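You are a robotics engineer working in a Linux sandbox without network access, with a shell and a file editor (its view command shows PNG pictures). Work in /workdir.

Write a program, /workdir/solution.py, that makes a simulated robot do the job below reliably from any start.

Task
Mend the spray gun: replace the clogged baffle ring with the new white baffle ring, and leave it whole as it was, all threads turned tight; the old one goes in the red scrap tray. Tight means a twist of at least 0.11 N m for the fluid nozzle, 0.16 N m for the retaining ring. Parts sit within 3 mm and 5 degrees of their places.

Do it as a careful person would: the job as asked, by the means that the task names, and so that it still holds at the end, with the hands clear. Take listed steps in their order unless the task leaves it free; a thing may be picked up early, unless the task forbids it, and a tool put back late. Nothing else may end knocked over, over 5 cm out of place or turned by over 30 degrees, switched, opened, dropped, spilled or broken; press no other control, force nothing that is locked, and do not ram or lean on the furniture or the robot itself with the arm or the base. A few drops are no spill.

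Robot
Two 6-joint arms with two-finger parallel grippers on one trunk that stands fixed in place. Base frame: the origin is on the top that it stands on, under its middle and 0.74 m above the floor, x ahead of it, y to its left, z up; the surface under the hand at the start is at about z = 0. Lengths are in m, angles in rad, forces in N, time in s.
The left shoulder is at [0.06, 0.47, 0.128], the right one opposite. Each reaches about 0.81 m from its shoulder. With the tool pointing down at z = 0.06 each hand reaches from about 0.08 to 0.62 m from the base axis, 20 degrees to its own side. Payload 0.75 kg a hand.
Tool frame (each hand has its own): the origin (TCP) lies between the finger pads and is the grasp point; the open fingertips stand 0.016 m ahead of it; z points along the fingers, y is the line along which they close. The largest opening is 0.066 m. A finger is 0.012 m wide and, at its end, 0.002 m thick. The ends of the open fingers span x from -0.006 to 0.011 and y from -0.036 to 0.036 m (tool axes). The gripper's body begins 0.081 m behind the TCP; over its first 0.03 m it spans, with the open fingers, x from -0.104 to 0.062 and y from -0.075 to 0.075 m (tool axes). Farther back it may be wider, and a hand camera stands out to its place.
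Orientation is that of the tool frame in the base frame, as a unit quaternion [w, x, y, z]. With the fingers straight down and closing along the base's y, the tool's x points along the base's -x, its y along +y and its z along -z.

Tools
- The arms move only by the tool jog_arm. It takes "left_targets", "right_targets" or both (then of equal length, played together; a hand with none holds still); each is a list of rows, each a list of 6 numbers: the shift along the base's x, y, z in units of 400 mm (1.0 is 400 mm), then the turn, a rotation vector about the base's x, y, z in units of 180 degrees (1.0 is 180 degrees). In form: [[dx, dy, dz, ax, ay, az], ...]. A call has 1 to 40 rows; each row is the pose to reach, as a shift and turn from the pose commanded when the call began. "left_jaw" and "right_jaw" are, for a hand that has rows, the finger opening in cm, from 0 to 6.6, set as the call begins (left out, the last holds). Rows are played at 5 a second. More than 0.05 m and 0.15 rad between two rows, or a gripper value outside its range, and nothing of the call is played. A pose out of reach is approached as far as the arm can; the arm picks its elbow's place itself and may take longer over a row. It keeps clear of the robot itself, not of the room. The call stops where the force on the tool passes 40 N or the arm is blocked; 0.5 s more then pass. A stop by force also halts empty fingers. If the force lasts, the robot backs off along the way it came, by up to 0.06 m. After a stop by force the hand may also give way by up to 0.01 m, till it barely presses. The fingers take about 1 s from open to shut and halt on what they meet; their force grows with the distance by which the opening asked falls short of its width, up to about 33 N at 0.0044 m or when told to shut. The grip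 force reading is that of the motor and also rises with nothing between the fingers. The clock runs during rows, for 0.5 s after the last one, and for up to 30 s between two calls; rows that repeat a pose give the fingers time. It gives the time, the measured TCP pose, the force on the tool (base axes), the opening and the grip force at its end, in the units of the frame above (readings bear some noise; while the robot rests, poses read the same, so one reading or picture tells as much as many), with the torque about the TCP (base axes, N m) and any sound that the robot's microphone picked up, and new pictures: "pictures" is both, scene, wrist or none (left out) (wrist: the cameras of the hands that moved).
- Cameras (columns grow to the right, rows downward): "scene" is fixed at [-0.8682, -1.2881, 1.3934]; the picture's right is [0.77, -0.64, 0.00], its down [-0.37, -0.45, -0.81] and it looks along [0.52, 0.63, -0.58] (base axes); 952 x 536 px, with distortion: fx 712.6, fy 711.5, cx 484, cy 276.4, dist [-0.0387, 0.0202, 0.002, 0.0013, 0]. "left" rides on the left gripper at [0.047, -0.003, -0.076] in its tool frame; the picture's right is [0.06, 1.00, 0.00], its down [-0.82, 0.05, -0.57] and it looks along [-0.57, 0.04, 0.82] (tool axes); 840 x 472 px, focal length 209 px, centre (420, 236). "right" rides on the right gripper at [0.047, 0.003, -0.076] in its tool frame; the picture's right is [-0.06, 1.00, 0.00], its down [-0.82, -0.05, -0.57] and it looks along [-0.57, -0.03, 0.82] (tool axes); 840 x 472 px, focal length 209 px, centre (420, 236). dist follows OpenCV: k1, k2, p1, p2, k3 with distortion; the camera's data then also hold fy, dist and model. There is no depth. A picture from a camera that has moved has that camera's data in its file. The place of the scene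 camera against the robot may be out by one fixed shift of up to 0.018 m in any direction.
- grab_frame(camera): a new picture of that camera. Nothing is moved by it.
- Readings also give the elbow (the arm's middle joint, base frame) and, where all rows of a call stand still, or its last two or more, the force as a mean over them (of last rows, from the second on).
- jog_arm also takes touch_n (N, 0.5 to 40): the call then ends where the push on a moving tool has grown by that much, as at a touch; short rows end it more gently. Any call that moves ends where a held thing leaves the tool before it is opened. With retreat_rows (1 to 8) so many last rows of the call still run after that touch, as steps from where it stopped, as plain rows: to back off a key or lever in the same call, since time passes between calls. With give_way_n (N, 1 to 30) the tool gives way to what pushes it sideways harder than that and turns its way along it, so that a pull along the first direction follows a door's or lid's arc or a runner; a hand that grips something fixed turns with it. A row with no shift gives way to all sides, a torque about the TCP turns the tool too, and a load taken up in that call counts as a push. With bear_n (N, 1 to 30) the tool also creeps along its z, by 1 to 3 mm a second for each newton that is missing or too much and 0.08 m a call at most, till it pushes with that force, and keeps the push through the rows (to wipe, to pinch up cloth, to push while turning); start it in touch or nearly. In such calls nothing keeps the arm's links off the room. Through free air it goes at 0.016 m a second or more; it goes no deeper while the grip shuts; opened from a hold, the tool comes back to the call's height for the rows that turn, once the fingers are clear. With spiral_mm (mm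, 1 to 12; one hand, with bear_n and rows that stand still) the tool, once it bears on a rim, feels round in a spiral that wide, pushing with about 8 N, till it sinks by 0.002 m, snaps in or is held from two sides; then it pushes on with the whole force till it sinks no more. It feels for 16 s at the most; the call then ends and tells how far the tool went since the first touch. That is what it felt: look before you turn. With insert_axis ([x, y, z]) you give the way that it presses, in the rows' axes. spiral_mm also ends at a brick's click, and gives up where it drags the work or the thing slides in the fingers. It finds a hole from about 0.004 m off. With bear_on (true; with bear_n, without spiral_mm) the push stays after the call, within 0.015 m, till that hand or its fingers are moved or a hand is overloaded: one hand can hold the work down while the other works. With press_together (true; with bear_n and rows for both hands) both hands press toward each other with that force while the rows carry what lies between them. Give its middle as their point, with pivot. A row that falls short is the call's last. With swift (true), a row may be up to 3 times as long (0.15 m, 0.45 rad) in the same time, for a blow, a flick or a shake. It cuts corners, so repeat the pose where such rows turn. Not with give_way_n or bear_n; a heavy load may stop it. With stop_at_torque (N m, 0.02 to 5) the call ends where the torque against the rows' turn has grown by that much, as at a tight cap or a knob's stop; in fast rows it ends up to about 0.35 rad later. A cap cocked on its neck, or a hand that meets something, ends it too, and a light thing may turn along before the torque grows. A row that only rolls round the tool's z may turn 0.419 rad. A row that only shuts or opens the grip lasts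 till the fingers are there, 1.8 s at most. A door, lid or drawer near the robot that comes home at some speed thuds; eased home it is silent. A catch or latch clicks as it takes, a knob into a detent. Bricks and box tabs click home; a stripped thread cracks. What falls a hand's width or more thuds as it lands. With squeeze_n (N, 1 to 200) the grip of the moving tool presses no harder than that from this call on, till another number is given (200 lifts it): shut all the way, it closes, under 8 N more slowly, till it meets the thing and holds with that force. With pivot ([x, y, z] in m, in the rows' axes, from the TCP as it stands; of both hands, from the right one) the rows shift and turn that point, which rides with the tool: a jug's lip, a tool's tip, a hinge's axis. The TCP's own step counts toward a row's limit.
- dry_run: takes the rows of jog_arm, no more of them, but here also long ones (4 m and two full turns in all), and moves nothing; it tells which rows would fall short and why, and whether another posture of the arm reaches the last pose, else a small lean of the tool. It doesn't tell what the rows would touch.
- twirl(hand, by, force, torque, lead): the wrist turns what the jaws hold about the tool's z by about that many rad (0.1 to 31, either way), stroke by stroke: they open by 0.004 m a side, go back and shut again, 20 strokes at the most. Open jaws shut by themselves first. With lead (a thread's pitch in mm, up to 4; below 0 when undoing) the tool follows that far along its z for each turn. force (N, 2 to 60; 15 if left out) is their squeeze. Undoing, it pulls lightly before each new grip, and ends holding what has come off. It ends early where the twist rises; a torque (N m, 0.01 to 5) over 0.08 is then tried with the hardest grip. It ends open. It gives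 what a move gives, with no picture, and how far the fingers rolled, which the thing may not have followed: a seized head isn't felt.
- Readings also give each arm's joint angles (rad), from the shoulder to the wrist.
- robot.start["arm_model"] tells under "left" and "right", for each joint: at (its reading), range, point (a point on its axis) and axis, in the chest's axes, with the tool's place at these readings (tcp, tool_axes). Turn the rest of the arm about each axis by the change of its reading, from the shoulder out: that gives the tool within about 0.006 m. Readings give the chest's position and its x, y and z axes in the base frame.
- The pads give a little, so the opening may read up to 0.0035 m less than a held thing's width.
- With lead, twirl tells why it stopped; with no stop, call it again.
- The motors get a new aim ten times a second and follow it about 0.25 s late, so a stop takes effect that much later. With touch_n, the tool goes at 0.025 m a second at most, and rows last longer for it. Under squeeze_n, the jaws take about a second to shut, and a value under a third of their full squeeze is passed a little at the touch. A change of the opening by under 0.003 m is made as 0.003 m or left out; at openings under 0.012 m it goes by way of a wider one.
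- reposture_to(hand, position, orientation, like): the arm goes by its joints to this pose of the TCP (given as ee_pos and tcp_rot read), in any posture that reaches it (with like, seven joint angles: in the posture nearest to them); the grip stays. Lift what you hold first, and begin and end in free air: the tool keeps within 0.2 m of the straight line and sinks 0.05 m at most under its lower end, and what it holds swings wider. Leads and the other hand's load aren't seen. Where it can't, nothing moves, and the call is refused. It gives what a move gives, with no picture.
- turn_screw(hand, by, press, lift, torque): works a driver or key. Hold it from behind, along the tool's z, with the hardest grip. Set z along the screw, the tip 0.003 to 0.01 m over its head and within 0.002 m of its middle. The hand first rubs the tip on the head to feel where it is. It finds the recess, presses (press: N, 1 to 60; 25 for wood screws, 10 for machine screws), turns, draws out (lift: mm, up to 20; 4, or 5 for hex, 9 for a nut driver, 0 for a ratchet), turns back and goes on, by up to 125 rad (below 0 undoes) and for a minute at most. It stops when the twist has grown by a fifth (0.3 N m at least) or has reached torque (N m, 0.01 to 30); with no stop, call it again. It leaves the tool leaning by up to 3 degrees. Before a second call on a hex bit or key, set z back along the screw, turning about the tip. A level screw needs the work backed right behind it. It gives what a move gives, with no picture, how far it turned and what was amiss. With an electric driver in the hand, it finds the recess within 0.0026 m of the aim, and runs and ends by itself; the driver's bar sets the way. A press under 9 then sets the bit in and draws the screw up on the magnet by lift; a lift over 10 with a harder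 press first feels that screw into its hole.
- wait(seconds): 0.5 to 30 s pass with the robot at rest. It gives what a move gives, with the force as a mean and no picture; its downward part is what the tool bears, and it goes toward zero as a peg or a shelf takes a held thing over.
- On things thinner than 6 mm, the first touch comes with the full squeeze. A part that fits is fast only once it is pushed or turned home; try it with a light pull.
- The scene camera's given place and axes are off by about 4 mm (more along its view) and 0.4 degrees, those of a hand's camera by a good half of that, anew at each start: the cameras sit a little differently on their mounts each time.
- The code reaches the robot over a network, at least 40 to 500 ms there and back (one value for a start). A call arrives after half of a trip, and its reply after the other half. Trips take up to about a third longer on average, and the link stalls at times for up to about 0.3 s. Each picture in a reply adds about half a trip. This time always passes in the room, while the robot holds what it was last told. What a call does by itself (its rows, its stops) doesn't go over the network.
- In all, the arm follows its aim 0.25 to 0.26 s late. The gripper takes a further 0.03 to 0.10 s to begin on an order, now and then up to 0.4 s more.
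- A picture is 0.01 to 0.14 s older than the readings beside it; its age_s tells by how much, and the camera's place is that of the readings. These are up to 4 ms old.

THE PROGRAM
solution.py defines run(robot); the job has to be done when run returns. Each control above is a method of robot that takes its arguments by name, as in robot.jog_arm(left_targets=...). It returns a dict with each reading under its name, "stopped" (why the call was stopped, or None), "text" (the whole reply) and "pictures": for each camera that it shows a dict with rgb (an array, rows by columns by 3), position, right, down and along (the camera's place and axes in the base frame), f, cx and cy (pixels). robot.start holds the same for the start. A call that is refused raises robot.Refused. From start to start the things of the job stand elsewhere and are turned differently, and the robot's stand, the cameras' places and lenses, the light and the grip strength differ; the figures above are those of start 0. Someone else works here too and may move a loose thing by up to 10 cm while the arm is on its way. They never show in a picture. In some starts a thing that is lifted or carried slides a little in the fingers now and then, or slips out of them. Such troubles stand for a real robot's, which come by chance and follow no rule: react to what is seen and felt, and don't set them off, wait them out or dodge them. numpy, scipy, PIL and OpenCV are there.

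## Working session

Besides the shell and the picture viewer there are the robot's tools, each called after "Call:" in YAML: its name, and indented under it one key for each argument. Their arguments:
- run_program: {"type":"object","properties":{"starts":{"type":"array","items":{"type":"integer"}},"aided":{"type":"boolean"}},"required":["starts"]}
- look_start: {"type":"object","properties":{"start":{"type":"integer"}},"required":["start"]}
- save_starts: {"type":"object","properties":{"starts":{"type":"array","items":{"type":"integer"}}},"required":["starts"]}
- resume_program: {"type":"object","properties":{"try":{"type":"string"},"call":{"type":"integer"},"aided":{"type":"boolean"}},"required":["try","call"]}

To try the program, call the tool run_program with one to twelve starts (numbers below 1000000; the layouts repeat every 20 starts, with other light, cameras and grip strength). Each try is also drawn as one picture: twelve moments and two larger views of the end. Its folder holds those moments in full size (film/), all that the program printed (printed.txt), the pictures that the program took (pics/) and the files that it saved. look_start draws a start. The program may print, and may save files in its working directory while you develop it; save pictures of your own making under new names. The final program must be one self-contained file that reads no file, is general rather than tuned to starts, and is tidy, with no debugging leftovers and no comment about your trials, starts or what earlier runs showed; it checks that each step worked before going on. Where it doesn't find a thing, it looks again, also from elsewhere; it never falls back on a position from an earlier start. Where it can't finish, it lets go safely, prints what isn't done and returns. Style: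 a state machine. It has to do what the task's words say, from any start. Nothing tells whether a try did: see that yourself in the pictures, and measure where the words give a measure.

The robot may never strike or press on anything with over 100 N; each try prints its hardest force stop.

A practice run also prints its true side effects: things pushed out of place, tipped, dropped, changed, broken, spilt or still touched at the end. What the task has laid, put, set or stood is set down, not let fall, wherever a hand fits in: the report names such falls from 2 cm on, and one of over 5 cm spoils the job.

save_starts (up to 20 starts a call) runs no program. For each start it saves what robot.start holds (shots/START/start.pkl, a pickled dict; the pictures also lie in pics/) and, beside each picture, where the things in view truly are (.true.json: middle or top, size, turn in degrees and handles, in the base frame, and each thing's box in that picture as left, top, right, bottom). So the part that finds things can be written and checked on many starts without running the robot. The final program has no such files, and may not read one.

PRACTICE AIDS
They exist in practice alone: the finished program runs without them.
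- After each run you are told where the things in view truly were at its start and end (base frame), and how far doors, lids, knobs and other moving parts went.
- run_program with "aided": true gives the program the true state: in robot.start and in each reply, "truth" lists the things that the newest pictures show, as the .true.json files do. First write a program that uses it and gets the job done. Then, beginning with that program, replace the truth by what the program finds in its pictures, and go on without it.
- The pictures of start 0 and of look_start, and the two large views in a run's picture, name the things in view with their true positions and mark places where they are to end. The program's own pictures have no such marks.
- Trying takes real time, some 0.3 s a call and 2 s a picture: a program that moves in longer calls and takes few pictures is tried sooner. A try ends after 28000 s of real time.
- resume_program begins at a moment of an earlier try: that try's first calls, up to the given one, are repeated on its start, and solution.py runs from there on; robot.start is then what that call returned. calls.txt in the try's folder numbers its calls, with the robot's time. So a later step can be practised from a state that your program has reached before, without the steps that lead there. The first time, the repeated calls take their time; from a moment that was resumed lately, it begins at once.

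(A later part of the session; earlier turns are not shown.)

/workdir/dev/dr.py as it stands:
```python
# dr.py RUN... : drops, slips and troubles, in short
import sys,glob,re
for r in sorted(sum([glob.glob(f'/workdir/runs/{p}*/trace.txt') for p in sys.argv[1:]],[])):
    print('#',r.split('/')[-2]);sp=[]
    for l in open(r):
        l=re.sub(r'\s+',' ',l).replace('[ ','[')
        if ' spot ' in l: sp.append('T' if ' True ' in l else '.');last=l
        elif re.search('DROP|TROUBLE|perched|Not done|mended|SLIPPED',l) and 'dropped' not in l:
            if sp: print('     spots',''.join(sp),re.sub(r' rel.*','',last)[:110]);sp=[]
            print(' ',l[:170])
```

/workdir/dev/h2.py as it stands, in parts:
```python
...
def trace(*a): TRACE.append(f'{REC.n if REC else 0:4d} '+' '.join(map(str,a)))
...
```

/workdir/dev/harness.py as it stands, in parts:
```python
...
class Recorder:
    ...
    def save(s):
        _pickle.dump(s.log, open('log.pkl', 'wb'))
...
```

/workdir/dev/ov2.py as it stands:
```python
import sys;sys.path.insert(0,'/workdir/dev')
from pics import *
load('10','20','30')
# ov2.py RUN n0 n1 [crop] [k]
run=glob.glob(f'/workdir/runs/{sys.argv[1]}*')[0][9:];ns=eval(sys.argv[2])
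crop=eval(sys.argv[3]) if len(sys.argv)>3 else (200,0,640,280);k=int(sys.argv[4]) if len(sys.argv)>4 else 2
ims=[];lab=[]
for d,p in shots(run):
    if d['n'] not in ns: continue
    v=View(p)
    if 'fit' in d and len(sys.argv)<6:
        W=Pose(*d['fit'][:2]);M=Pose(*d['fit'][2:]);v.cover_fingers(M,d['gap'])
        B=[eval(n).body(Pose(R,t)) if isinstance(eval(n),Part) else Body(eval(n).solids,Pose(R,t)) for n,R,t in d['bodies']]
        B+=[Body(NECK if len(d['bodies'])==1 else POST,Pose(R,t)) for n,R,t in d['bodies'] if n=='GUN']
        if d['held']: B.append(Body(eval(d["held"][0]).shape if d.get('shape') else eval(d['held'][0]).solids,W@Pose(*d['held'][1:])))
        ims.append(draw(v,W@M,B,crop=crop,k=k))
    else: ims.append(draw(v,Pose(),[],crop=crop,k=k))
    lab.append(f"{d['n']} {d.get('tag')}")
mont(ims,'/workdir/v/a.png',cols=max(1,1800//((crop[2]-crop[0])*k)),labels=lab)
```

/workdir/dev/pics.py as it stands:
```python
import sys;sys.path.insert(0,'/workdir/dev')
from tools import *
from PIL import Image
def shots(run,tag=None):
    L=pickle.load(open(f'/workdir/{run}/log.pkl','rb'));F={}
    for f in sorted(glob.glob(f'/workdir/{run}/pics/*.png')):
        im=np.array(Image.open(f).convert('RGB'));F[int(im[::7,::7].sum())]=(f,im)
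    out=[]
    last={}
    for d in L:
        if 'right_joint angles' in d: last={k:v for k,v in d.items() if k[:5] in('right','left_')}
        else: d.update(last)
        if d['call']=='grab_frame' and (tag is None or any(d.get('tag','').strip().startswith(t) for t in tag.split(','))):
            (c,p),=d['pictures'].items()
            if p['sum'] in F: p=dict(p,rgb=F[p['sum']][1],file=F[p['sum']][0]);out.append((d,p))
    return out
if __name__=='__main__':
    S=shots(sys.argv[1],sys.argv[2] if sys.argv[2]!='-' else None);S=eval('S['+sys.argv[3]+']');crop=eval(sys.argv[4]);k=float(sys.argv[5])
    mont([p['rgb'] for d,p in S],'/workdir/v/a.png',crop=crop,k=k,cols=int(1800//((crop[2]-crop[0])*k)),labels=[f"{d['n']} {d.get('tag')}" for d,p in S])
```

```bash
cd /workdir; python3 dev/dr.py 046
```

```text
# 046_start2000
   240 DROP fluid nozzle [257.5 -72.2 241.1] 
   664 DROP air cap [247.9 -198.2 238.5] 
     spots TT  683 r spot air cap True [251.3 -257.6 24. ] t0 a0 true [255. -264.] z8 y178 t0
   765 DROP retaining ring [237.9 -128. 240.7] 
   789 perched retaining ring False 0/61 [257.3 -77.2 177.3] t115 a-45 true [231. -259.] z8 y85 t180 12s 
     spots TT  798 r spot retaining ring True [225.6 -248. 22. ] t180 a-90 true [231. -259.] z8 y85 t180
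   827 TROUBLE fit the ring : the parts board is not where it was 
   841 TROUBLE fit the ring : the parts board is not where it was 
   853 TROUBLE fit the ring : the parts board is not where it was 
   866 TROUBLE fit the ring : the parts board is not where it was 
   878 TROUBLE fit the ring : the parts board is not where it was 
   891 TROUBLE fit the ring : the parts board is not where it was 
   927 Not done: fit the ring, align the cap, tighten the ring, check the cap, check the tray, clear the hands 
# 046_start2002
   148 DROP air cap [217.9 -232.9 241.6] 
     spots TT  167 r spot air cap True [203.4 -160.7 24. ] t0 a0 true [204. -169.] z8 y-140 t0
   385 DROP fluid nozzle [228.7 -216.7 241.5] 
     spots TT  404 r spot fluid nozzle True [242.9 -240.3 16. ] t0 a0 true [242. -248.] z8 y1 t0
   760 DROP retaining ring [250.4 -351.7 148.4] 
     spots TT  780 r spot retaining ring True [247.9 -349.5 18. ] t0 a0 true [246. -353.] z8 y-180 t0
  1058 TROUBLE check the cap : the air cap has turned along with the ring 
  1129 TROUBLE align the cap : the air cap does not stay straight 
  1216 The spray gun is mended. 
# 046_start2005
   672 DROP air cap [301.7 -274.6 162.8] 
     spots TT  692 r spot air cap True [303. -274.6 24. ] t0 a0 true [303. -277.] z8 y174 t0
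  1052 The spray gun is mended. 
# 046_start2007
   907 TROUBLE tighten the ring : the right hand does not get around the retaining ring 
  1071 The spray gun is mended. 
# 046_start2008
   151 DROP air cap [221.7 -133.3 240.2] 
   268 DROP fluid nozzle [237. -224. 242.3] 
     spots ..TTTT  308 r spot fluid nozzle True [228.9 -208.5 16. ] t0 a0 true [236. -208.] z23 y-145 t0
   376 DROP white baffle ring [232.9 -194. 237.6] 
     spots TT  395 r spot white baffle ring True [229.1 -199.1 18.7] t0 a0 true [235. -205.] z14 y-80 t0
   487 TROUBLE fit the nozzle : row 7 (right hand): the held thing left the tool; the commanded pose is no 
     spots TT  507 r spot fluid nozzle True [281.6 -181.5 8. ] t0 a0
   546 SLIPPED fluid nozzle [0.226, -0.065, 0.172] tilt 0 
   552 SLIPPED fluid nozzle [0.226, -0.065, 0.172] tilt 0 
   554 SLIPPED fluid nozzle [0.226, -0.065, 0.172] tilt 0 
   554 TROUBLE fit the nozzle : the parts board is not to be seen 
   566 SLIPPED fluid nozzle [0.226, -0.065, 0.172] tilt 0 
   572 SLIPPED fluid nozzle [0.226, -0.065, 0.172] tilt 0 
   574 TROUBLE fit the nozzle : the parts board is not to be seen 
   586 SLIPPED fluid nozzle [0.226, -0.065, 0.172] tilt 0 
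   592 SLIPPED fluid nozzle [0.226, -0.065, 0.172] tilt 0 
   594 TROUBLE fit the nozzle : the parts board is not to be seen 
   606 SLIPPED fluid nozzle [0.226, -0.065, 0.172] tilt 0 
   612 SLIPPED fluid nozzle [0.226, -0.065, 0.172] tilt 0 
   614 TROUBLE fit the nozzle : the parts board is not to be seen 
   626 SLIPPED fluid nozzle [0.226, -0.065, 0.172] tilt 0 
   632 SLIPPED fluid nozzle [0.226, -0.065, 0.172] tilt 0 
   634 TROUBLE fit the nozzle : the parts board is not to be seen 
   646 SLIPPED fluid nozzle [0.226, -0.065, 0.172] tilt 0 
   652 SLIPPED fluid nozzle [0.226, -0.065, 0.172] tilt 0 
   653 TROUBLE fit the nozzle : row 14 (right hand): the held thing left the tool; the commanded pose is n 
   659 Not done: fit the nozzle, tighten the nozzle, fit the cap, fit the ring, align the cap, tighten the ring, check the cap, check the tray, clear the hands 
# 046_start2010
   135 DROP air cap [235. -144.6 240.5] 
   248 DROP fluid nozzle [231.2 -225.7 239. ] 
     spots TTTT..T...TTT....T...........  410 l spot fluid nozzle False [232.5 -228.5 227.8] t1 a-28 true [143. -181.] z-2 y-15 t90
   425 perched fluid nozzle True 61/100 [235.7 -145.1 161.3] t34 a-90 true [143. -181.] z-2 y-15 t90 7s 
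   448 TROUBLE take off the nozzle : the fingers did not shut on the fluid nozzle 
   467 perched fluid nozzle False 33/52 [242.6 -147.7 159.3] t55 a11 true [143. -181.] z-2 y-15 t90 7s 
     spots TTTTTTT  641 r spot fluid nozzle True [206.6 -330.9 16. ] t0 a0 true [203. -335.] z-2 y-95 t120
   669 DROP clogged baffle ring [234.7 -124.1 232.1] 
   743 DROP white baffle ring [250.1 -162. 239.9] 
   763 perched white baffle ring True 37/43 [239.1 -144.7 151.7] t34 a106 true [233. -205.] z-1 y-91 t15 8s 
   786 TROUBLE fit the new baffle : the fingers did not shut on the white baffle ring 
   806 perched white baffle ring False 49/78 [243.4 -148.9 145.7] t140 a120 true [233. -205.] z-1 y-91 t15 9s 
     spots TT  815 r spot white baffle ring True [234. -190.1 4.2] t0 a0 true [233. -205.] z-1 y-91 t15
   822 TROUBLE fit the new baffle : the white baffle ring is not where it was 
     spots TT  841 r spot white baffle ring True [233.3 -201.1 4.2] t0 a0 true [233. -205.] z-1 y-91 t15
   849 TROUBLE fit the new baffle : the white baffle ring is not where it was 
     spots TT  868 r spot white baffle ring True [233.1 -201.2 4.2] t0 a0 true [233. -205.] z-1 y-91 t15
   876 TROUBLE fit the new baffle : the white baffle ring is not where it was 
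     spots TT  895 r spot white baffle ring True [232.8 -201.4 4.2] t0 a0 true [233. -205.] z-1 y-91 t15
   903 TROUBLE fit the new baffle : the white baffle ring is not where it was 
     spots TT  922 r spot white baffle ring True [232.6 -200.9 4.2] t0 a0 true [233. -205.] z-1 y-91 t15
   932 TROUBLE fit the new baffle : the white baffle ring is not where it was 
   938 Not done: fit the new baffle, align the new baffle, fit the nozzle, tighten the nozzle, fit the cap, fit the ring, align the cap, tighten the ring, check the cap, ch
# 046_start2016
   101 DROP retaining ring [298.5 -151.3 240.1] 
     spots TTT  160 r spot retaining ring True [289.2 -335.8 31.4] t90 a-34 true [290. -333.] z1 y58 t90
   179 TROUBLE take off the ring : the retaining ring is not where it was 
     spots TTT  234 r spot retaining ring True [290.2 -340.7 18. ] t0 a0 true [288. -338.] z8 y-6 t0
   259 DROP air cap [306.2 -133.7 240.2] 
     spots TT  278 r spot air cap True [394.3 -38.1 14.7] t96 a-168 true [393. -36.] z-3 y13 t96
   278 TROUBLE take off the cap : there is no way to take the air cap 
   283 TROUBLE take off the cap : there is no way to take the air cap 
   287 TROUBLE take off the cap : there is no way to take the air cap 
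   291 TROUBLE take off the cap : there is no way to take the air cap 
   295 TROUBLE take off the cap : there is no way to take the air cap 
   299 TROUBLE take off the cap : there is no way to take the air cap 
   304 Not done: take off the cap, unscrew the nozzle, take off the nozzle, scrap the old baffle, fit the new baffle, align the new baffle, fit the nozzle, tighten the nozz
# 046_start2019
   183 DROP air cap [249.4 -81.1 243. ] 
   378 DROP white baffle ring [272.5 -75.6 242.1] 
   398 perched white baffle ring True 58/76 [246.5 -81.4 145.7] t165 a-39 true [292. -134.] z0 y107 t180 8s 
   424 TROUBLE fit the new baffle : the fingers did not shut on the white baffle ring 
   444 perched white baffle ring True 62/71 [246.9 -81.5 148.7] t165 a-47 true [292. -134.] z0 y107 t180 9s 
   467 TROUBLE fit the new baffle : the fingers did not shut on the white baffle ring 
   487 perched white baffle ring True 52/72 [246.2 -77.1 148.9] t28 a-140 true [292. -134.] z0 y107 t180 9s 
   504 TROUBLE fit the new baffle : the fingers did not shut on the white baffle ring 
   524 perched white baffle ring True 61/74 [246.4 -81. 145.7] t165 a13 true [292. -134.] z0 y107 t180 8s 
   546 TROUBLE fit the new baffle : the fingers did not shut on the white baffle ring 
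   566 perched white baffle ring True 60/78 [247.3 -81.4 143.7] t165 a167 true [292. -134.] z0 y107 t180 8s 
   587 TROUBLE fit the new baffle : row 1 (right hand): the held thing left the tool; the commanded pose is no 
   608 perched white baffle ring True 55/80 [246.9 -79.8 147.7] t165 a13 true [292. -134.] z0 y107 t180 9s 
   624 TROUBLE fit the new baffle : row 1 (right hand): the held thing left the tool; the commanded pose is no 
   631 Not done: fit the new baffle, align the new baffle, fit the nozzle, tighten the nozzle, fit the cap, fit the ring, align the cap, tighten the ring, check the cap, ch
```

```bash
cd /workdir && awk '$1>=690 && $1<=760' runs/046_start2002/trace.txt | cut -c1-230 | sed 's/  */ /g' | tail -22; echo ...; awk '$1>=835' runs/046_start2002/trace.txt | grep -E '==|cap\[|TROUBLE|grip|eff' | cut -c1-230 | sed 's/  */ /g'
```

```text
 710 stir 1.0
 712 r look3 rel[ -0.4 3.5 207.6] h-19 GUN60/84 NEW3/3 | held[ -0.4 0.2 180.2] tl[-0.1 0.1] in[ 2.2 -0.1 27.4] 49/78 y-0.5 true [141. -79.] z181 y126 t1
 714 r look3 rel[ 0.1 3.6 202.6] h-19 GUN60/85 | held[ 0.7 0.3 175.2] tl[-1.2 -0. ] in[ 2.1 -0.1 27.5] 49/78 y0.1 true [141. -79.] z176 y127 t1
 716 r look3 rel[ -0.4 3.9 198.3] h-19 GUN55/72 | held[ -0.4 0.5 170.9] tl[0. 0.2] in[ 2.2 -0.1 27.5] 49/78 y0.2 true [142. -79.] z172 y126 t1
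 718 r look3 rel[ 0.1 3. 195.5] h-19 GUN61/85 | held[ 0.3 -0.3 167.9] tl[-0.5 0.5] in[ 2.1 -0.1 27.7] 49/78 y0.0 true [141. -79.] z169 y126 t1
 720 r look3 rel[ -0.4 3.4 194. ] h-19 GUN60/84 | held[ 0. 0.2 166.4] tl[-0.8 0.3] in[ 2. -0.2 27.7] 50/78 y0.1 true [141. -79.] z167 y126 t1
 720 stir 1.0
 722 r look3 rel[ 0.4 3.7 191.2] h-19 GUN62/86 | held[ 0.5 0.7 163.5] tl[-0.2 -0.1] in[ 2. -0.1 27.8] 51/78 y0.1 true [141. -79.] z164 y126 t0
 724 r look3 rel[ 0.3 3.4 187.9] h-19 GUN63/85 | held[ 0.6 0.2 160.3] tl[-0.7 0.1] in[ 2.1 -0.1 27.6] 49/78 y-0.4 true [141. -79.] z161 y126 t1
 726 r look3 rel[ 0.1 3.4 184.1] h-19 GUN61/85 | held[ 0.7 0.2 156.7] tl[-1.3 0.1] in[ 2.2 -0.2 27.6] 51/78 y0.2 true [141. -79.] z157 y126 t1
 728 r look3 rel[ -0.4 3.5 180.5] h-19 GUN61/84 | held[ -0.3 0.5 152.8] tl[-0.2 -0.1] in[ 2. -0.1 27.8] 48/78 y-0.6 true [141. -79.] z154 y126 t0
 730 r look8 True rel[ -0.3 3.1 180.5] h-19 GUN57/78 NOZ16/16 CAP57/105 | cap[ -0.1 0.1 152.6] y0.5 true [141. -79.] z154 y126 t0
 730 == fit the ring
 734 r sight parts board True [ 248.2 -267.4] -92 err[ 0.9 2.3 0. 0. 0. -0.1] rel[ 76.1 -0.6 200.7] h46 
 737 r look16 True rel[86.5 11.9 89. ] h44 BOA50/58 RIN96/96 | ring[86.6 6.1 8. ] true [ 245. -356.] z8 y-180 t0
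 739 r look8 True rel[84.7 8.4 50.4] h45 BOA41/51 RIN96/96 | ring[86.7 6. 8.2] true [ 245. -356.] z8 y-180 t0
 746 r look8 True rel[84.3 8.3 41. ] h45 BOA39/50 RIN96/96 | ring[86.6 6. 8.3] true [ 245. -356.] z8 y-180 t0
 748 r look8 True rel[85.1 7.8 28.9] h45 BOA37/49 RIN94/96 | ring[86.6 5.7 8.3] true [ 245. -356.] z8 y-180 t0
 755 grip retaining ring 44.6
 760 DROP retaining ring [ 250.4 -351.7 148.4]
 760 TROUBLE fit the ring : dropped
 760 Setback: dropped
...
 849 == align the cap
 850 r look8 True rel[ -0.5 -3.7 162.8] h164 GUN56/77 NOZ16/16 RIN41/52 CAP40/86 | cap[ -0.1 0.1 152.2] y-0.7 true [142. -79.] z154 y128 t0
 850 == tighten the ring
 862 grip retaining ring 44.8
 864 eff -1 6 6 2 3 4 6 7 8 6 4 4 7 8 5 5 1 6 1 7 0 8 8 -2 5 4 9 4 3 9 3 5 9 5 6 2 5 4 7 3
 914 grip retaining ring 44.6
 916 eff 6 5 2 4 1 4 1 2 3 0 2 5 3 3 3 4 3 1 5 5 1 4 4 2 4 3 0 5 4 1 4 3 6 0 2 5 5 3 5 4
 964 grip retaining ring 44.3
 966 eff 5 5 4 5 2 2 5 4 4 1 4 3 3 2 4 2 -1 1 1 -3 3 4 3 6 2 3 1 2 3 2 2 3 3 4 3 1 5 6 4 5
1022 grip retaining ring 44.3
1024 eff 2 3 2 3 2 3 6 3 -1 4 2 4 4 1 5 1 2 2 5 4 6 16 18 22 23 27 27 33 31
1055 == check the cap
1058 r look8 True rel[ -0.3 0.2 157. ] h46 GUN27/34 NOZ13/16 RIN37/48 CAP42/89 | cap[ 0.1 -0. 152.9] y9.5 true [142. -79.] z154 y128 t0
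1058 TROUBLE check the cap : the air cap has turned along with the ring
1063 == loosen the ring
1074 grip retaining ring 44.6
1076 == align the cap
1077 r look8 True rel[ 0.7 -0.2 157.6] h111 GUN34/46 NOZ14/16 RIN40/50 CAP32/90 | cap[ 0.1 0.1 152.6] y9.4 true [142. -79.] z154 y128 t0
1081 r look8 True rel[ 0.4 -0.3 157.1] h111 GUN33/46 NOZ14/14 RIN37/49 CAP30/89 | cap[ 0. 0.1 152.6] y10.4 true [142. -79.] z154 y128 t0
1088 r look3 True rel[ -0.6 0. 179.6] h111 GUN38/53 NOZ16/16 RIN47/53 CAP42/91 | cap[ -0.1 0.1 152.4] y12.5 true [142. -79.] z154 y128 t0
1090 r look3 True rel[ 0.2 0.1 179.6] h111 GUN39/51 NOZ16/16 RIN48/54 CAP40/91 | cap[ -0.1 0.1 152.3] y14.1 true [142. -79.] z154 y128 t0
1091 grip air cap 26.5
1094 r look8 True rel[ 0.1 -0. 179.7] h97 GUN54/64 NOZ16/16 RIN44/53 CAP87/91 | cap[ -0. 0.2 152.4] y39.5 true [142. -79.] z154 y114 t0
1098 r look8 True rel[ -0.1 -0.1 179.8] h97 GUN53/64 NOZ16/16 RIN42/53 CAP82/91 | cap[ -0. 0.2 152.5] y39.6 true [142. -79.] z154 y114 t0
1099 r look3 True rel[ -0. -0.2 179.8] h97 GUN52/64 NOZ16/16 RIN42/53 CAP83/91 | cap[ 0. 0.2 152.5] y39.7 true [142. -79.] z154 y114 t0
1100 grip air cap 26.5
1103 r look8 True rel[ -0.1 -0.2 180.2] h58 GUN39/52 NOZ16/16 RIN40/53 CAP51/97 | cap[ -0. 0. 152.4] y32.6 true [141. -79.] z154 y74 t0
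1107 r look8 True rel[ 0.1 -0.1 180.5] h58 GUN38/52 NOZ16/16 RIN39/53 CAP50/97 | cap[ -0. 0.1 152.7] y32.9 true [141. -79.] z154 y74 t0
1108 r look3 True rel[ 0.1 -0.1 180.5] h58 GUN39/52 NOZ16/16 RIN39/53 CAP48/97 | cap[ -0. 0.1 152.8] y33.2 true [141. -79.] z154 y74 t0
1109 grip air cap 26.5
1112 r look8 True rel[ -0. -0.1 180.6] h24 GUN52/74 NOZ16/16 RIN46/53 CAP37/85 | cap[ -0. 0.1 153.3] y28.3 true [142. -79.] z154 y41 t0
1116 r look8 True rel[ 0.1 -0.2 180.6] h24 GUN52/74 NOZ16/16 RIN47/54 CAP36/85 | cap[ -0. 0.1 153.3] y29.9 true [142. -79.] z154 y41 t0
1117 r look3 True rel[ 0.1 -0.2 180.6] h24 GUN52/74 NOZ16/16 RIN48/54 CAP37/85 | cap[ -0. 0.1 153.4] y29.3 true [142. -79.] z154 y41 t0
1118 grip air cap 26.5
1121 r look8 True rel[ -0.1 -0.3 180.8] h-5 GUN56/84 NOZ16/16 RIN42/52 CAP36/86 | cap[ -0.1 0. 153.6] y15.1 true [142. -79.] z154 y11 t0
1125 r look8 True rel[ -0.2 -0.3 180.9] h-5 GUN57/85 NOZ16/16 RIN44/53 CAP35/86 | cap[ -0.1 0. 153.6] y12.7 true [142. -79.] z154 y11 t0
1126 r look3 True rel[ -0.2 -0.3 180.9] h-5 GUN56/84 NOZ16/16 RIN44/53 CAP36/85 | cap[ -0.1 0. 153.5] y8.6 true [142. -79.] z154 y11 t0
1127 grip air cap 26.5
1129 TROUBLE align the cap : the air cap does not stay straight
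1134 == fit the ring
1134 == align the cap
1138 r look16 True rel[ 1.9 1.2 217.7] h165 GUN61/84 NOZ16/16 RIN49/56 CAP46/86 | cap[ -0.1 0.1 152.7] y5.7 true [142. -79.] z154 y3 t0
1139 r look8 True rel[ 1.9 1.2 217.9] h165 GUN63/85 NOZ16/16 RIN48/56 CAP44/85 | cap[ -0.1 0.1 152.5] y2.9 true [142. -79.] z154 y3 t0
1143 r look8 True rel[ -1.5 -1.2 189.5] h165 GUN55/78 NOZ16/16 RIN43/51 CAP37/87 | cap[ -0.1 0. 152.2] y3.0 true [142. -79.] z154 y3 t0
1145 r look8 True rel[ -0.8 -1.1 189.8] h166 GUN56/80 NOZ16/16 RIN43/53 CAP37/86 | cap[ -0.1 -0. 152.1] y5.5 true [142. -79.] z154 y3 t0
1150 r look3 True rel[ -0.2 -0. 182.1] h165 GUN58/83 NOZ16/16 RIN43/51 CAP37/86 | cap[ -0.1 0. 152.3] y2.2 true [142. -79.] z154 y3 t0
1151 grip air cap 26.5
1154 r look8 True rel[ -0.4 -0.5 182.3] h163 GUN55/80 NOZ16/16 RIN43/52 CAP35/86 | cap[ -0.1 0.1 152.5] y-1.1 true [142. -79.] z154 y2 t0
1154 == tighten the ring
1169 grip retaining ring 44.3
1171 eff 1 -2 0 -2 -1 3 -1 1 -2 -1 1 -1 3 3 1 -1 1 2 1 -2 4 10 17 18 21 24 23 28 25 35 42
1204 == check the cap
1207 r look8 True rel[ 0.7 -0.3 157.8] h43 GUN31/39 NOZ16/16 RIN40/51 CAP35/88 | cap[ 0. 0. 153.] y-0.4 true [142. -79.] z154 y1 t0
1207 == check the tray
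1214 == clear the hands
```

```bash
cd /workdir && cat > dev/tr.sh <<'E'
#!/bin/bash
# tr.sh RUN n0 n1 [width]
awk -v a=$2 -v b=$3 '$1>=a && $1<=b' /workdir/runs/$1*/trace.txt | sed 's/  */ /g;s/\[ /[/g' | grep -v Setback | cut -c1-${4:-200}
E
chmod +x dev/tr.sh; dev/tr.sh 046_start2007 885 915; echo; dev/tr.sh 046_start2000 798 845; echo; dev/tr.sh 046_start2008 455 556
```

```text
 894 r look8 True rel[0.1 -0.4 161.8] h-74 GUN45/58 NOZ16/16 CAP74/89 RIN38/49 | ring[0.1 0.1 140. ] true [148. -79.] z141 y-16 t0
 896 r look8 True rel[0.8 -0.6 160.4] h-134 GUN36/47 NOZ10/13 CAP75/89 RIN32/51 | ring[0.1 0.2 140. ] true [148. -79.] z141 y-16 t0
 898 r look3 True rel[-0.9 -0.1 160.6] h-134 GUN36/47 NOZ10/13 CAP75/89 RIN34/53 | ring[0.1 0.2 140. ] true [148. -79.] z141 y-16 t0
 900 r look3 True rel[0.7 0.1 160.7] h-134 GUN39/47 NOZ11/13 CAP77/89 RIN32/51 | ring[0.1 0.2 140.1] true [148. -79.] z141 y-16 t0
 907 r look3 True rel[1.2 1.1 161.7] h-134 GUN35/48 NOZ13/15 CAP74/89 RIN32/49 | ring[0.1 0.2 140.1] true [148. -79.] z141 y-16 t0
 907 TROUBLE tighten the ring : the right hand does not get around the retaining ring
 912 == fit the ring
 912 == align the cap
 915 r sight spray gun True [149.4 -78.8] -123 err[1. 1. -0. 0. 0. -0.7] rel[3.5 -1.5 222. ] h-30 

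 798 r spot retaining ring True [225.6 -248. 22. ] t180 a-90 true [231. -259.] z8 y85 t180 rel[221.6 -248.8 99.3] h135 RIN6/74
 801 r sight parts board True [260.6 -276.5] -106 err[-3.3 -0.2 -0. 0. 0. -2.3] rel[-20.3 -35. 199.1] h46 
 804 r look16 True rel[-23.9 -40.7 89.8] h46 BOA68/68 RIN82/96 | ring[-13.7 -40.1 32. ] true [231. -259.] z8 y85 t180
 807 r look8 True rel[-21.8 -36.2 48.2] h45 BOA66/66 RIN64/96 | ring[-13.5 -40.1 31.8] true [231. -259.] z8 y85 t180
 809 r look8 True rel[-22.2 -35.5 37.2] h45 BOA60/61 RIN61/96 | ring[-13.7 -40. 31.8] true [231. -259.] z8 y85 t180
 813 r look8 True rel[-21.2 -36.2 25.7] h45 BOA50/50 RIN53/96 | ring[-13.7 -40.1 31.8] true [231. -259.] z8 y85 t180
 817 grip retaining ring 45.1
 823 r sight parts board True [263. -277.4] -106 err[-3. 0.7 0. 0. 0. -1.2] rel[82. -5.9 196.2] h-46 | held[76.5 -15.4 194.1] tl[17.6 28.5] in[11. 0.1 2.2] 68/78 true [235. -357.] z155 y1 t144
 825 r look16 rel[81.9 4.2 107.9] h-45 BOA42/46 | held[76.8 -5. 104.1] tl[19.9 36.2] in[11. 0.1 1.9] 59/78 true [245. -360.] z64 y7 t133
 827 r look8 FAIL rel[81.2 -2.7 58.3] h-45 BOA8/34 | held[78.1 -8.2 48.9] tl[27.7 49.5] in[11.1 -0. 2.2] 61/79 true [251. -358.] z19 y37 t97
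 827 TROUBLE fit the ring : the parts board is not where it was
 833 == fit the cap
 833 == fit the ring
 835 r sight parts board True [262.3 -277.1] -106 err[-3.1 0.8 -0. 0. 0. -1.4] rel[80.5 -2.7 201.2] h-45 | held[75.1 -12.2 198.9] tl[17.2 30.8] in[11. 0.1 2.1] 65/78 true [238. -356.] z160 y3 t142
 837 r look16 rel[83.2 4.5 108.2] h-45 BOA39/44 | held[78.2 -4.6 104.3] tl[19.9 36.5] in[11. 0.1 1.9] 59/78 true [245. -362.] z64 y7 t133
 841 r look8 FAIL rel[80. -3.3 58.5] h-46 BOA8/34 | held[77. -8.7 49.1] tl[27.9 49.4] in[11. 0. 2.2] 62/79 true [251. -357.] z20 y37 t97
 841 TROUBLE fit the ring : the parts board is not where it was

 455 r look3 rel[2.8 2.9 174.6] h-69 GUN44/64 NEC15/17 | held[0.3 -0. 152.3] tl[-0.6 0.5] in[3. -0.2 22.4] 60/101 true [226. -64.] z152 y164 t2
 457 r look3 rel[2.7 2.9 173.8] h-68 GUN45/64 NEC16/16 | held[0.4 0. 151.3] tl[-0.7 0.7] in[2.9 -0.1 22.6] 67/101 true [226. -64.] z151 y164 t2
 457 stir 1.0
 458 MOVED fluid nozzle [5. -5. -4.] tilt 0
 459 r look3 rel[3.1 2.8 171.2] h-69 GUN46/64 NEC14/17 | held[0.4 0.2 149.2] tl[-0.4 -0.5] in[3. -0.1 22. ] 56/101 true [226. -65.] z149 y163 t2
 461 r look3 rel[3. 2.9 168.6] h-69 GUN47/63 NEC12/15 | held[0.5 0.3 146.7] tl[-1.3 -0.9] in[2.9 -0.2 21.9] 54/101 true [226. -65.] z146 y164 t2
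 463 r look3 rel[3.3 2.7 167.2] h-69 GUN45/65 NEC6/8 | held[0.2 0.1 144.9] tl[1.3 -0. ] in[3. -0.2 22.4] 51/101 true [226. -64.] z145 y164 t1
 465 r look8 True rel[2.5 2.4 166.9] h-69 GUN46/65 NEC6/16 NEW63/100 | ring[-0.1 -0. 144.3] y-0.3 true [226. -65.] z145 y163 t0
 465 == align the new baffle
 466 r look8 True rel[2.5 2.3 166.9] h-69 GUN45/65 NEC6/16 NEW63/100 | ring[-0. -0.1 144.2] y-0.3 true [226. -65.] z145 y163 t0
 466 == fit the nozzle
 470 r sight parts board True [223.6 -277.5] -80 err[-3.5 -1.4 -0. 0. 0. -1. ] rel[-69.2 2.9 199.3] h28 
 473 r look16 True rel[-69.3 0.4 87.9] h31 BOA51/51 NOZ18/62 | nozzle[-71.3 8.8 8. ]
 475 r look8 True rel[-72.1 11.8 49.8] h31 BOA33/33 NOZ22/59 | nozzle[-72.3 16.4 7.8]
 477 r look8 True rel[-73.6 19. 35.6] h30 BOA28/28 NOZ21/58 | nozzle[-72.2 16.3 7.7]
 483 r look8 True rel[-73.2 19.1 27.5] h30 BOA24/24 NOZ20/58 | nozzle[-72.2 16.2 7.7]
 484 grip fluid nozzle 16.7
 487 MOVED brass air cap [-13. -132. -15.] tilt 97
 487 MOVED retaining ring [5. -130. -11.] tilt 180
 487 MOVED gun parts board [31. 21. -5.] tilt 0
 487 TROUBLE fit the nozzle : row 7 (right hand): the held thing left the tool; the commanded pose is no
 493 == fit the nozzle
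 497 r sight spray gun True [218.6 -60.4] -111 err[-3.3 -2.3 -0.1 0. 0. -0.8] rel[-3.3 0.3 200.9] h165 
 502 r spot fluid nozzle True [284.7 -187.3 8. ] t0 a0 rel[226.4 -203.7 100.7] h-0 NOZ17/34
 507 r spot fluid nozzle True [281.6 -181.5 8. ] t0 a0 rel[284.5 -186.5 100.4] h90 NOZ9/59
 513 r look16 True rel[289.7 -173.3 87.1] h45 NOZ43/52 | nozzle[280.3 -180.8 -0. ]
 515 r look8 True rel[284.3 -176.4 37.6] h45 NOZ32/61 | nozzle[286.5 -176.4 0. ]
 522 r look8 True rel[291.6 -170.8 29.9] h45 NOZ47/58 | nozzle[287. -175.7 0. ]
 529 r look8 True rel[292. -171.5 30.2] h45 NOZ41/59 | nozzle[287.6 -175.3 0.1]
 536 grip fluid nozzle 16.7
 539 MOVED gun parts board [-2. 0. 193.] tilt 10
 540 MOVED gun parts board [-59. -75. -18.] tilt 24
 541 MOVED gun parts board [0. -2. -38.] tilt 23
 542 r sight parts board False [223.6 -277.5] -80 err[-13.3 9.2 0. 0. 0. 4.2] rel[-16.7 -3.1 197.8] h45 | held[-18.6 -0.2 168.2] tl[7.2 -10.7] in[-3.7 -0.1 29.5] 26/45
 543 MOVED gun parts board [-82. 182. 66.] tilt 23
 544 r sight parts board False [223.6 -277.5] -80 err[-13.3 9.2 0. 0. 0. 4.2] rel[-162.9 -16. 266.7] h0 | held[-161.5 -11.2 236.3] tl[-3.2 -14.9] in[-4.9 -0.3 30.4] 21/45
 545 MOVED gun parts board [0. -182. 5.] tilt 23
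 546 SLIPPED fluid nozzle [0.226, -0.065, 0.172] tilt 0
 546 r sight parts board False [223.6 -277.5] -80 err[-13.3 9.2 0. 0. 0. 4.2] rel[14.7 -47.9 271.3] h-0 | held[15.6 -43.3 241.2] tl[-2.3 -14.5] in[-4.5 -0.2 30.1] 21/44 true [226. -65.] z158 y94 t0
 547 MOVED gun parts board [136. 101. -3.] tilt 22
 548 r sight parts board False [223.6 -277.5] -80 err[-13.3 9.2 0. 0. 0. 4.2] rel[-58.9 108.4 267.5] h-0 | held[-57.9 112.4 237.7] tl[-2.6 -14. ] in[-4.3 -0.2 29.8] 20/44
 549 MOVED gun parts board [-53. 159. 3.] tilt 24
 550 r sight parts board False [223.6 -277.5] -80 err[-13.3 9.2 0. 0. 0. 4.2] rel[-279.1 24.6 266.6] h60 | held[-282.1 27.4 236.6] tl[10.4 -8.9] in[-4.4 -0.1 30. ] 24/44
 551 MOVED gun parts board [90. -245. 11.] tilt 22
 552 SLIPPED fluid nozzle [0.226, -0.065, 0.172] tilt 0
 552 r sight parts board False [223.6 -277.5] -80 err[-13.3 9.2 0. 0. 0. 4.2] rel[-22.3 31.4 270.4] h90 | held[-26.3 32.4 241. ] tl[14.4 -2.8] in[-3.9 -0.2 29.4] 26/44 true [226. -65.] z158 y94 t0
 553 MOVED gun parts board [-247. 37. -11.] tilt 25
 554 SLIPPED fluid nozzle [0.226, -0.065, 0.172] tilt 0
 554 r sight parts board False [223.6 -277.5] -80 err[-13.3 9.2 0. 0. 0. 4.2] rel[-47. -117. 271.4] h0 | held[-46.2 -112.7 241.3] tl[-2.4 -14.1] in[-4.4 -0.2 30.1] 21/44 true [226. -65.] z158 y94 t0
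 554 TROUBLE fit the nozzle : the parts board is not to be seen
```

```bash
cd /workdir && python3 dev/ov2.py 046_start2000 '[825,827]' '(0,0,840,472)' 1; cp v/a.png v/b.png;  python3 dev/ov2.py 046_start2016 '[273,278]' '(0,0,840,472)' 1; python3 -c "
from PIL import Image
a,b=Image.open('v/b.png'),Image.open('v/a.png');c=Image.new('RGB',(a.width,a.height+b.height));c.paste(a,(0,0));c.paste(b,(0,a.height));c.save('v/a.png')"; dev/tr.sh 046_start2016 259 278
```

```text
 259 DROP air cap [306.2 -133.7 240.2]
 259 TROUBLE take off the cap : dropped
 264 == take off the cap
 268 r sight spray gun True [302.4 -57.9] -105 err[0.2 -0.5 0. 0. 0. -2.3] rel[-1.1 1.1 214.3] h165 
 273 r spot air cap True [397.6 -37.8 14.7] t96 a-168 true [393. -36.] z-3 y13 t96 rel[308.1 -138.4 159.8] h45 CAP22/66
 278 r spot air cap True [394.3 -38.1 14.7] t96 a-168 true [393. -36.] z-3 y13 t96 rel[397.3 -117. 99.6] h-180 CAP17/45
 278 TROUBLE take off the cap : there is no way to take the air cap
```

View /workdir/v/a.png

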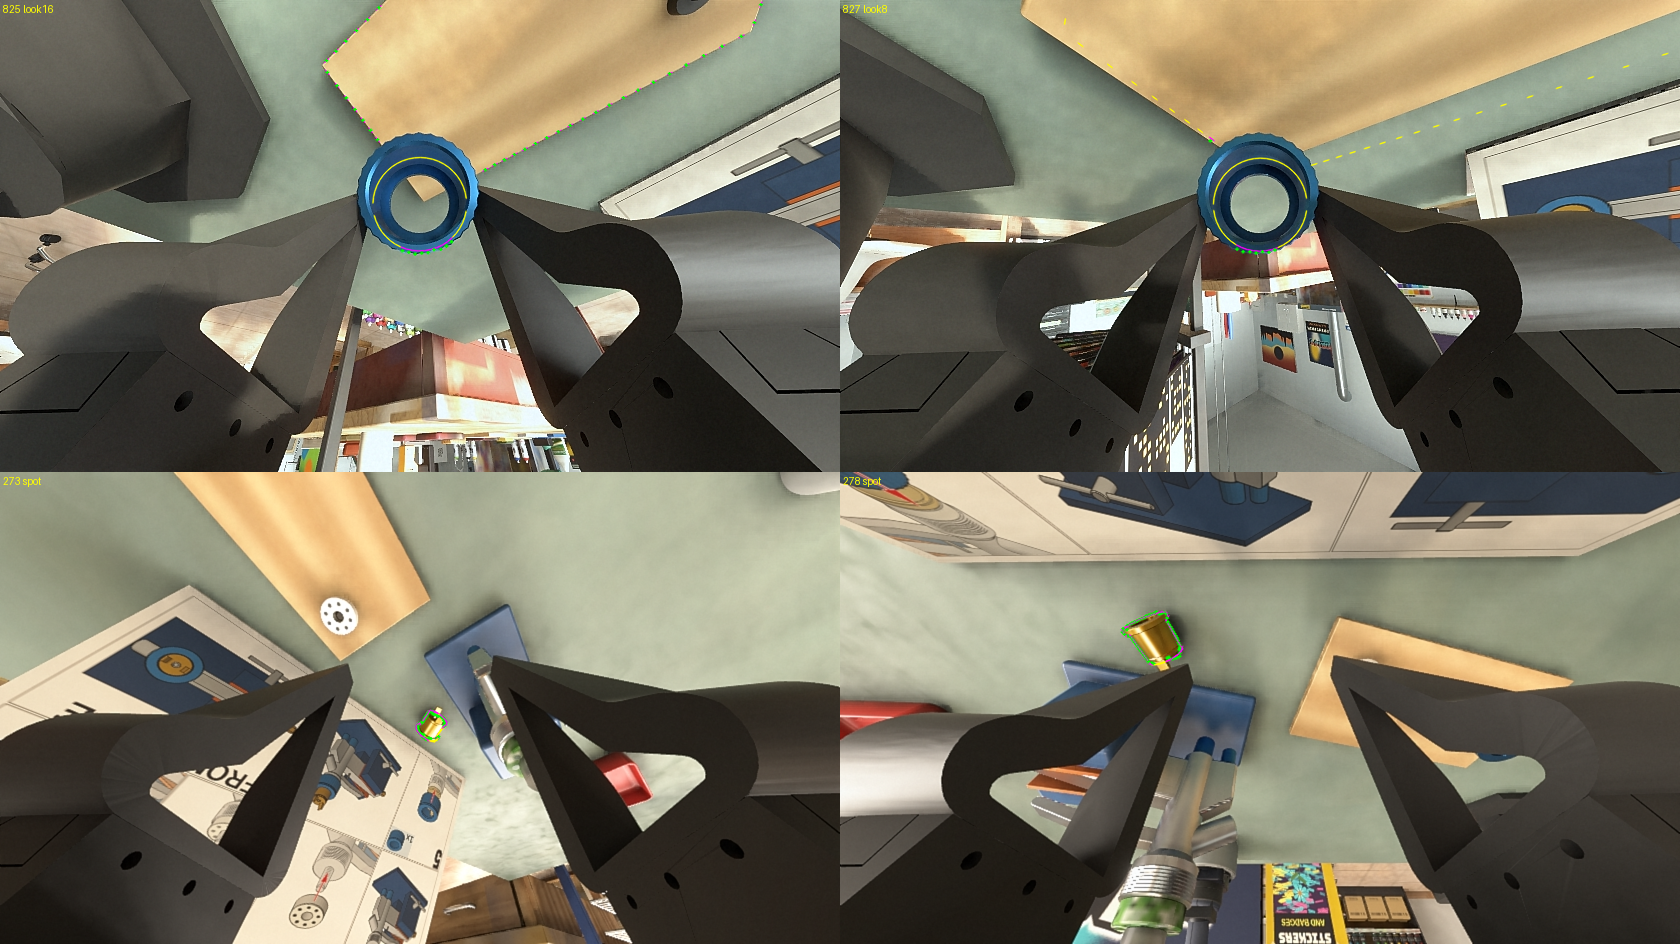

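```bash
cd /workdir && dev/tr.sh 046_start2010 248 345 150 | grep spot;  dev/tr.sh 046_start2010 467 668 150 | grep -v look | cut -c1-150 | tail -24; dev/tr.sh 046_start2010 815 822
```

```text
 262 r spot fluid nozzle True [146.7 -170.2 11.3] t119 a-121 true [143. -181.] z-2 y-15 t90 rel[232.3 -229.5 159.7] h45 NOZ11/38
 267 r spot fluid nozzle True [141.4 -171.6 9.8] t90 a-98 true [143. -181.] z-2 y-15 t90 rel[146.4 -171.2 100.8] h-135 NOZ13/60
 273 r spot fluid nozzle True [139.7 -173.5 11.3] t119 a174 true [143. -181.] z-2 y-15 t90 rel[141.3 -172.8 99.6] h-45 NOZ11/43
 278 r spot fluid nozzle True [144.2 -171.5 11.3] t119 a-114 true [143. -181.] z-2 y-15 t90 rel[140.6 -172.5 100. ] h135 NOZ9/63
 283 r spot fluid nozzle False [232.5 -228.5 227.8] t1 a-28 true [143. -181.] z-2 y-15 t90 rel[133.1 -227. 101.5] h-0 NOZ14/33
 288 r spot fluid nozzle False [232.5 -228.5 227.8] t1 a-28 true [143. -181.] z-2 y-15 t90 rel[232.7 -327.5 98.3] h-0 NOZ19/59
 293 r spot fluid nozzle True [300.8 -170.7 8. ] t0 a0 true [143. -181.] z-2 y-15 t90 rel[232.6 -128.1 240.1] h0 
 297 r spot fluid nozzle False [300.8 -170.7 8. ] t0 a0 true [143. -181.] z-2 y-15 t90 rel[300.7 -210.6 99.2] h90 NOZ10/37
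 302 r spot fluid nozzle False [232.5 -228.5 227.8] t1 a-28 rel[332.8 -227.6 99.1] h-45 NOZ7/30
 307 r spot fluid nozzle False [232.5 -228.5 227.8] t1 a-28 true [143. -181.] z-2 y-15 t90 rel[134. -127.7 97.6] h45 NOZ8/42
 312 r spot fluid nozzle True [161.9 -185.4 8. ] t0 a0 true [143. -181.] z-2 y-15 t90 rel[333.3 -329.1 99.9] h45 NOZ17/64
 317 r spot fluid nozzle True [146.8 -171.7 9.8] t90 a-113 true [143. -181.] z-2 y-15 t90 rel[121.9 -186.4 100.6] h135 NOZ17/61
 322 r spot fluid nozzle True [142.5 -173.7 11.3] t119 a-116 true [143. -181.] z-2 y-15 t90 rel[145.8 -169.9 101.4] h-135 NOZ18/63
 328 r spot fluid nozzle False [142.5 -173.7 11.3] t119 a-116 true [143. -181.] z-2 y-15 t90 rel[143.1 -174.1 99. ] h-45 NOZ17/64
 333 r spot fluid nozzle False [232.5 -228.5 227.8] t1 a-28 rel[331.9 -128.4 95.5] h-45 NOZ9/22
 338 r spot fluid nozzle False [232.5 -228.5 227.8] t1 a-28 true [143. -181.] z-2 y-15 t90 rel[232.4 -27.9 157.9] h-0 
 343 r spot fluid nozzle False [232.5 -228.5 227.8] t1 a-28 true [143. -181.] z-2 y-15 t90 rel[133.5 -27.9 98.8] h-0 NOZ14/18
 467 perched fluid nozzle False 33/52 [242.6 -147.7 159.3] t55 a11 true [143. -181.] z-2 y-15 t90 7s
 472 r spot fluid nozzle True [154.5 -168.6 8. ] t0 a0 true [143. -181.] z-2 y-15 t90 rel[246.6 -149. 243.9] h0 NOZ2/3
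 476 r spot fluid nozzle True [150.8 -171.2 9.8] t90 a-115 true [143. -181.] z-2 y-15 t90 rel[114.3 -168.9 97.9] h90 NOZ16/65
 481 r spot fluid nozzle True [149.6 -173.8 9.8] t90 a-112 true [143. -181.] z-2 y-15 t90 rel[111.2 -171.1 100.3] h180 NOZ22/64
 509 grip fluid nozzle 17.0
 515 r sight parts board True [223.5 -338.5] -76 err[0.6 1.1 0. 0. 0. -0.2] rel[-28.8 11.6 197.1] h44 | held[-29.7 12.3 181.7] tl[25.1 -41.4] in[-1.1 
 530 r spot fluid nozzle True [210.8 -333. 19.3] t119 a-78 true [210. -339.] z-1 y-46 t120 rel[-25.3 9.3 62.6] h45 NOZ22/54
 534 r sight parts board True [223.3 -339.6] -76 err[0.5 1.4 -0. 0. 0. -0.3] rel[-4.7 -11.8 199.4] h-76 
 548 grip fluid nozzle 18.5
 553 r sight parts board True [223.7 -338.8] -76 err[0.9 1.1 -0. 0. 0. 0.1] rel[-22.1 -4.8 198.9] h-29 | held[-30.1 -13.3 191.6] tl[37.3 38.8] in[11.5
 569 r spot fluid nozzle True [231.4 -326.5 19.3] t119 a-38 true [233. -329.] z-2 y9 t120 rel[-23. -0.2 78.5] h-29 NOZ11/37
 572 r sight parts board True [222.2 -338.8] -76 err[0.3 1.4 -0. 0. 0. -0.3] rel[-14.5 6.7 198.1] h141 
 586 grip fluid nozzle 18.5
 590 r sight parts board True [222.9 -338.9] -76 err[0.4 1.1 0. 0. 0. -0.1] rel[-28.7 7.8 199.5] h46 | held[-30. 9.6 193.9] tl[16. -28.] in[-2.1 -0.1 
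 605 r spot fluid nozzle True [219.5 -316. 17.8] t90 a-129 true [216. -322.] z5 y-41 t90 rel[-25.2 8.6 66. ] h45 NOZ16/64
 608 r sight parts board True [222.9 -337.6] -76 err[0.5 1.4 -0. 0. 0. -0.3] rel[-24.4 4.6 200.2] h56 
 622 grip fluid nozzle 18.2
 626 r sight parts board True [223.6 -338.5] -76 err[0.4 1. -0. 0. 0. -0.7] rel[-26.4 7. 200.4] h46 | held[-29.2 11.5 189. ] tl[29.8 -48.9] in[-5.3 0.
 641 r spot fluid nozzle True [206.6 -330.9 16. ] t0 a0 true [203. -335.] z-2 y-95 t120 rel[-27.1 8.9 65.6] h45 NOZ13/45
 642 == scrap the old baffle
 647 l sight spray gun True [238.8 -146.3] -109 err[-1.9 2.8 0.1 0. 0. 1.4] rel[0.6 0.7 206.4] h135 
 662 grip clogged baffle ring 31.7
 815 r spot white baffle ring True [234. -190.1 4.2] t0 a0 true [233. -205.] z-1 y-91 t15 rel[235.2 -193. 157.1] h90 NEW4/41
 821 r look16 False rel[235.3 -194.5 79.6] h90 NEW26/110 | ring[234. -190.1 0. ] y-1.6 true [233. -205.] z-1 y-91 t15
 822 r look16 False rel[235.3 -194.5 79.6] h90 NEW27/110 | ring[234. -190.1 0. ] y-1.6 true [233. -205.] z-1 y-91 t15
 822 TROUBLE fit the new baffle : the white baffle ring is not where it was
```

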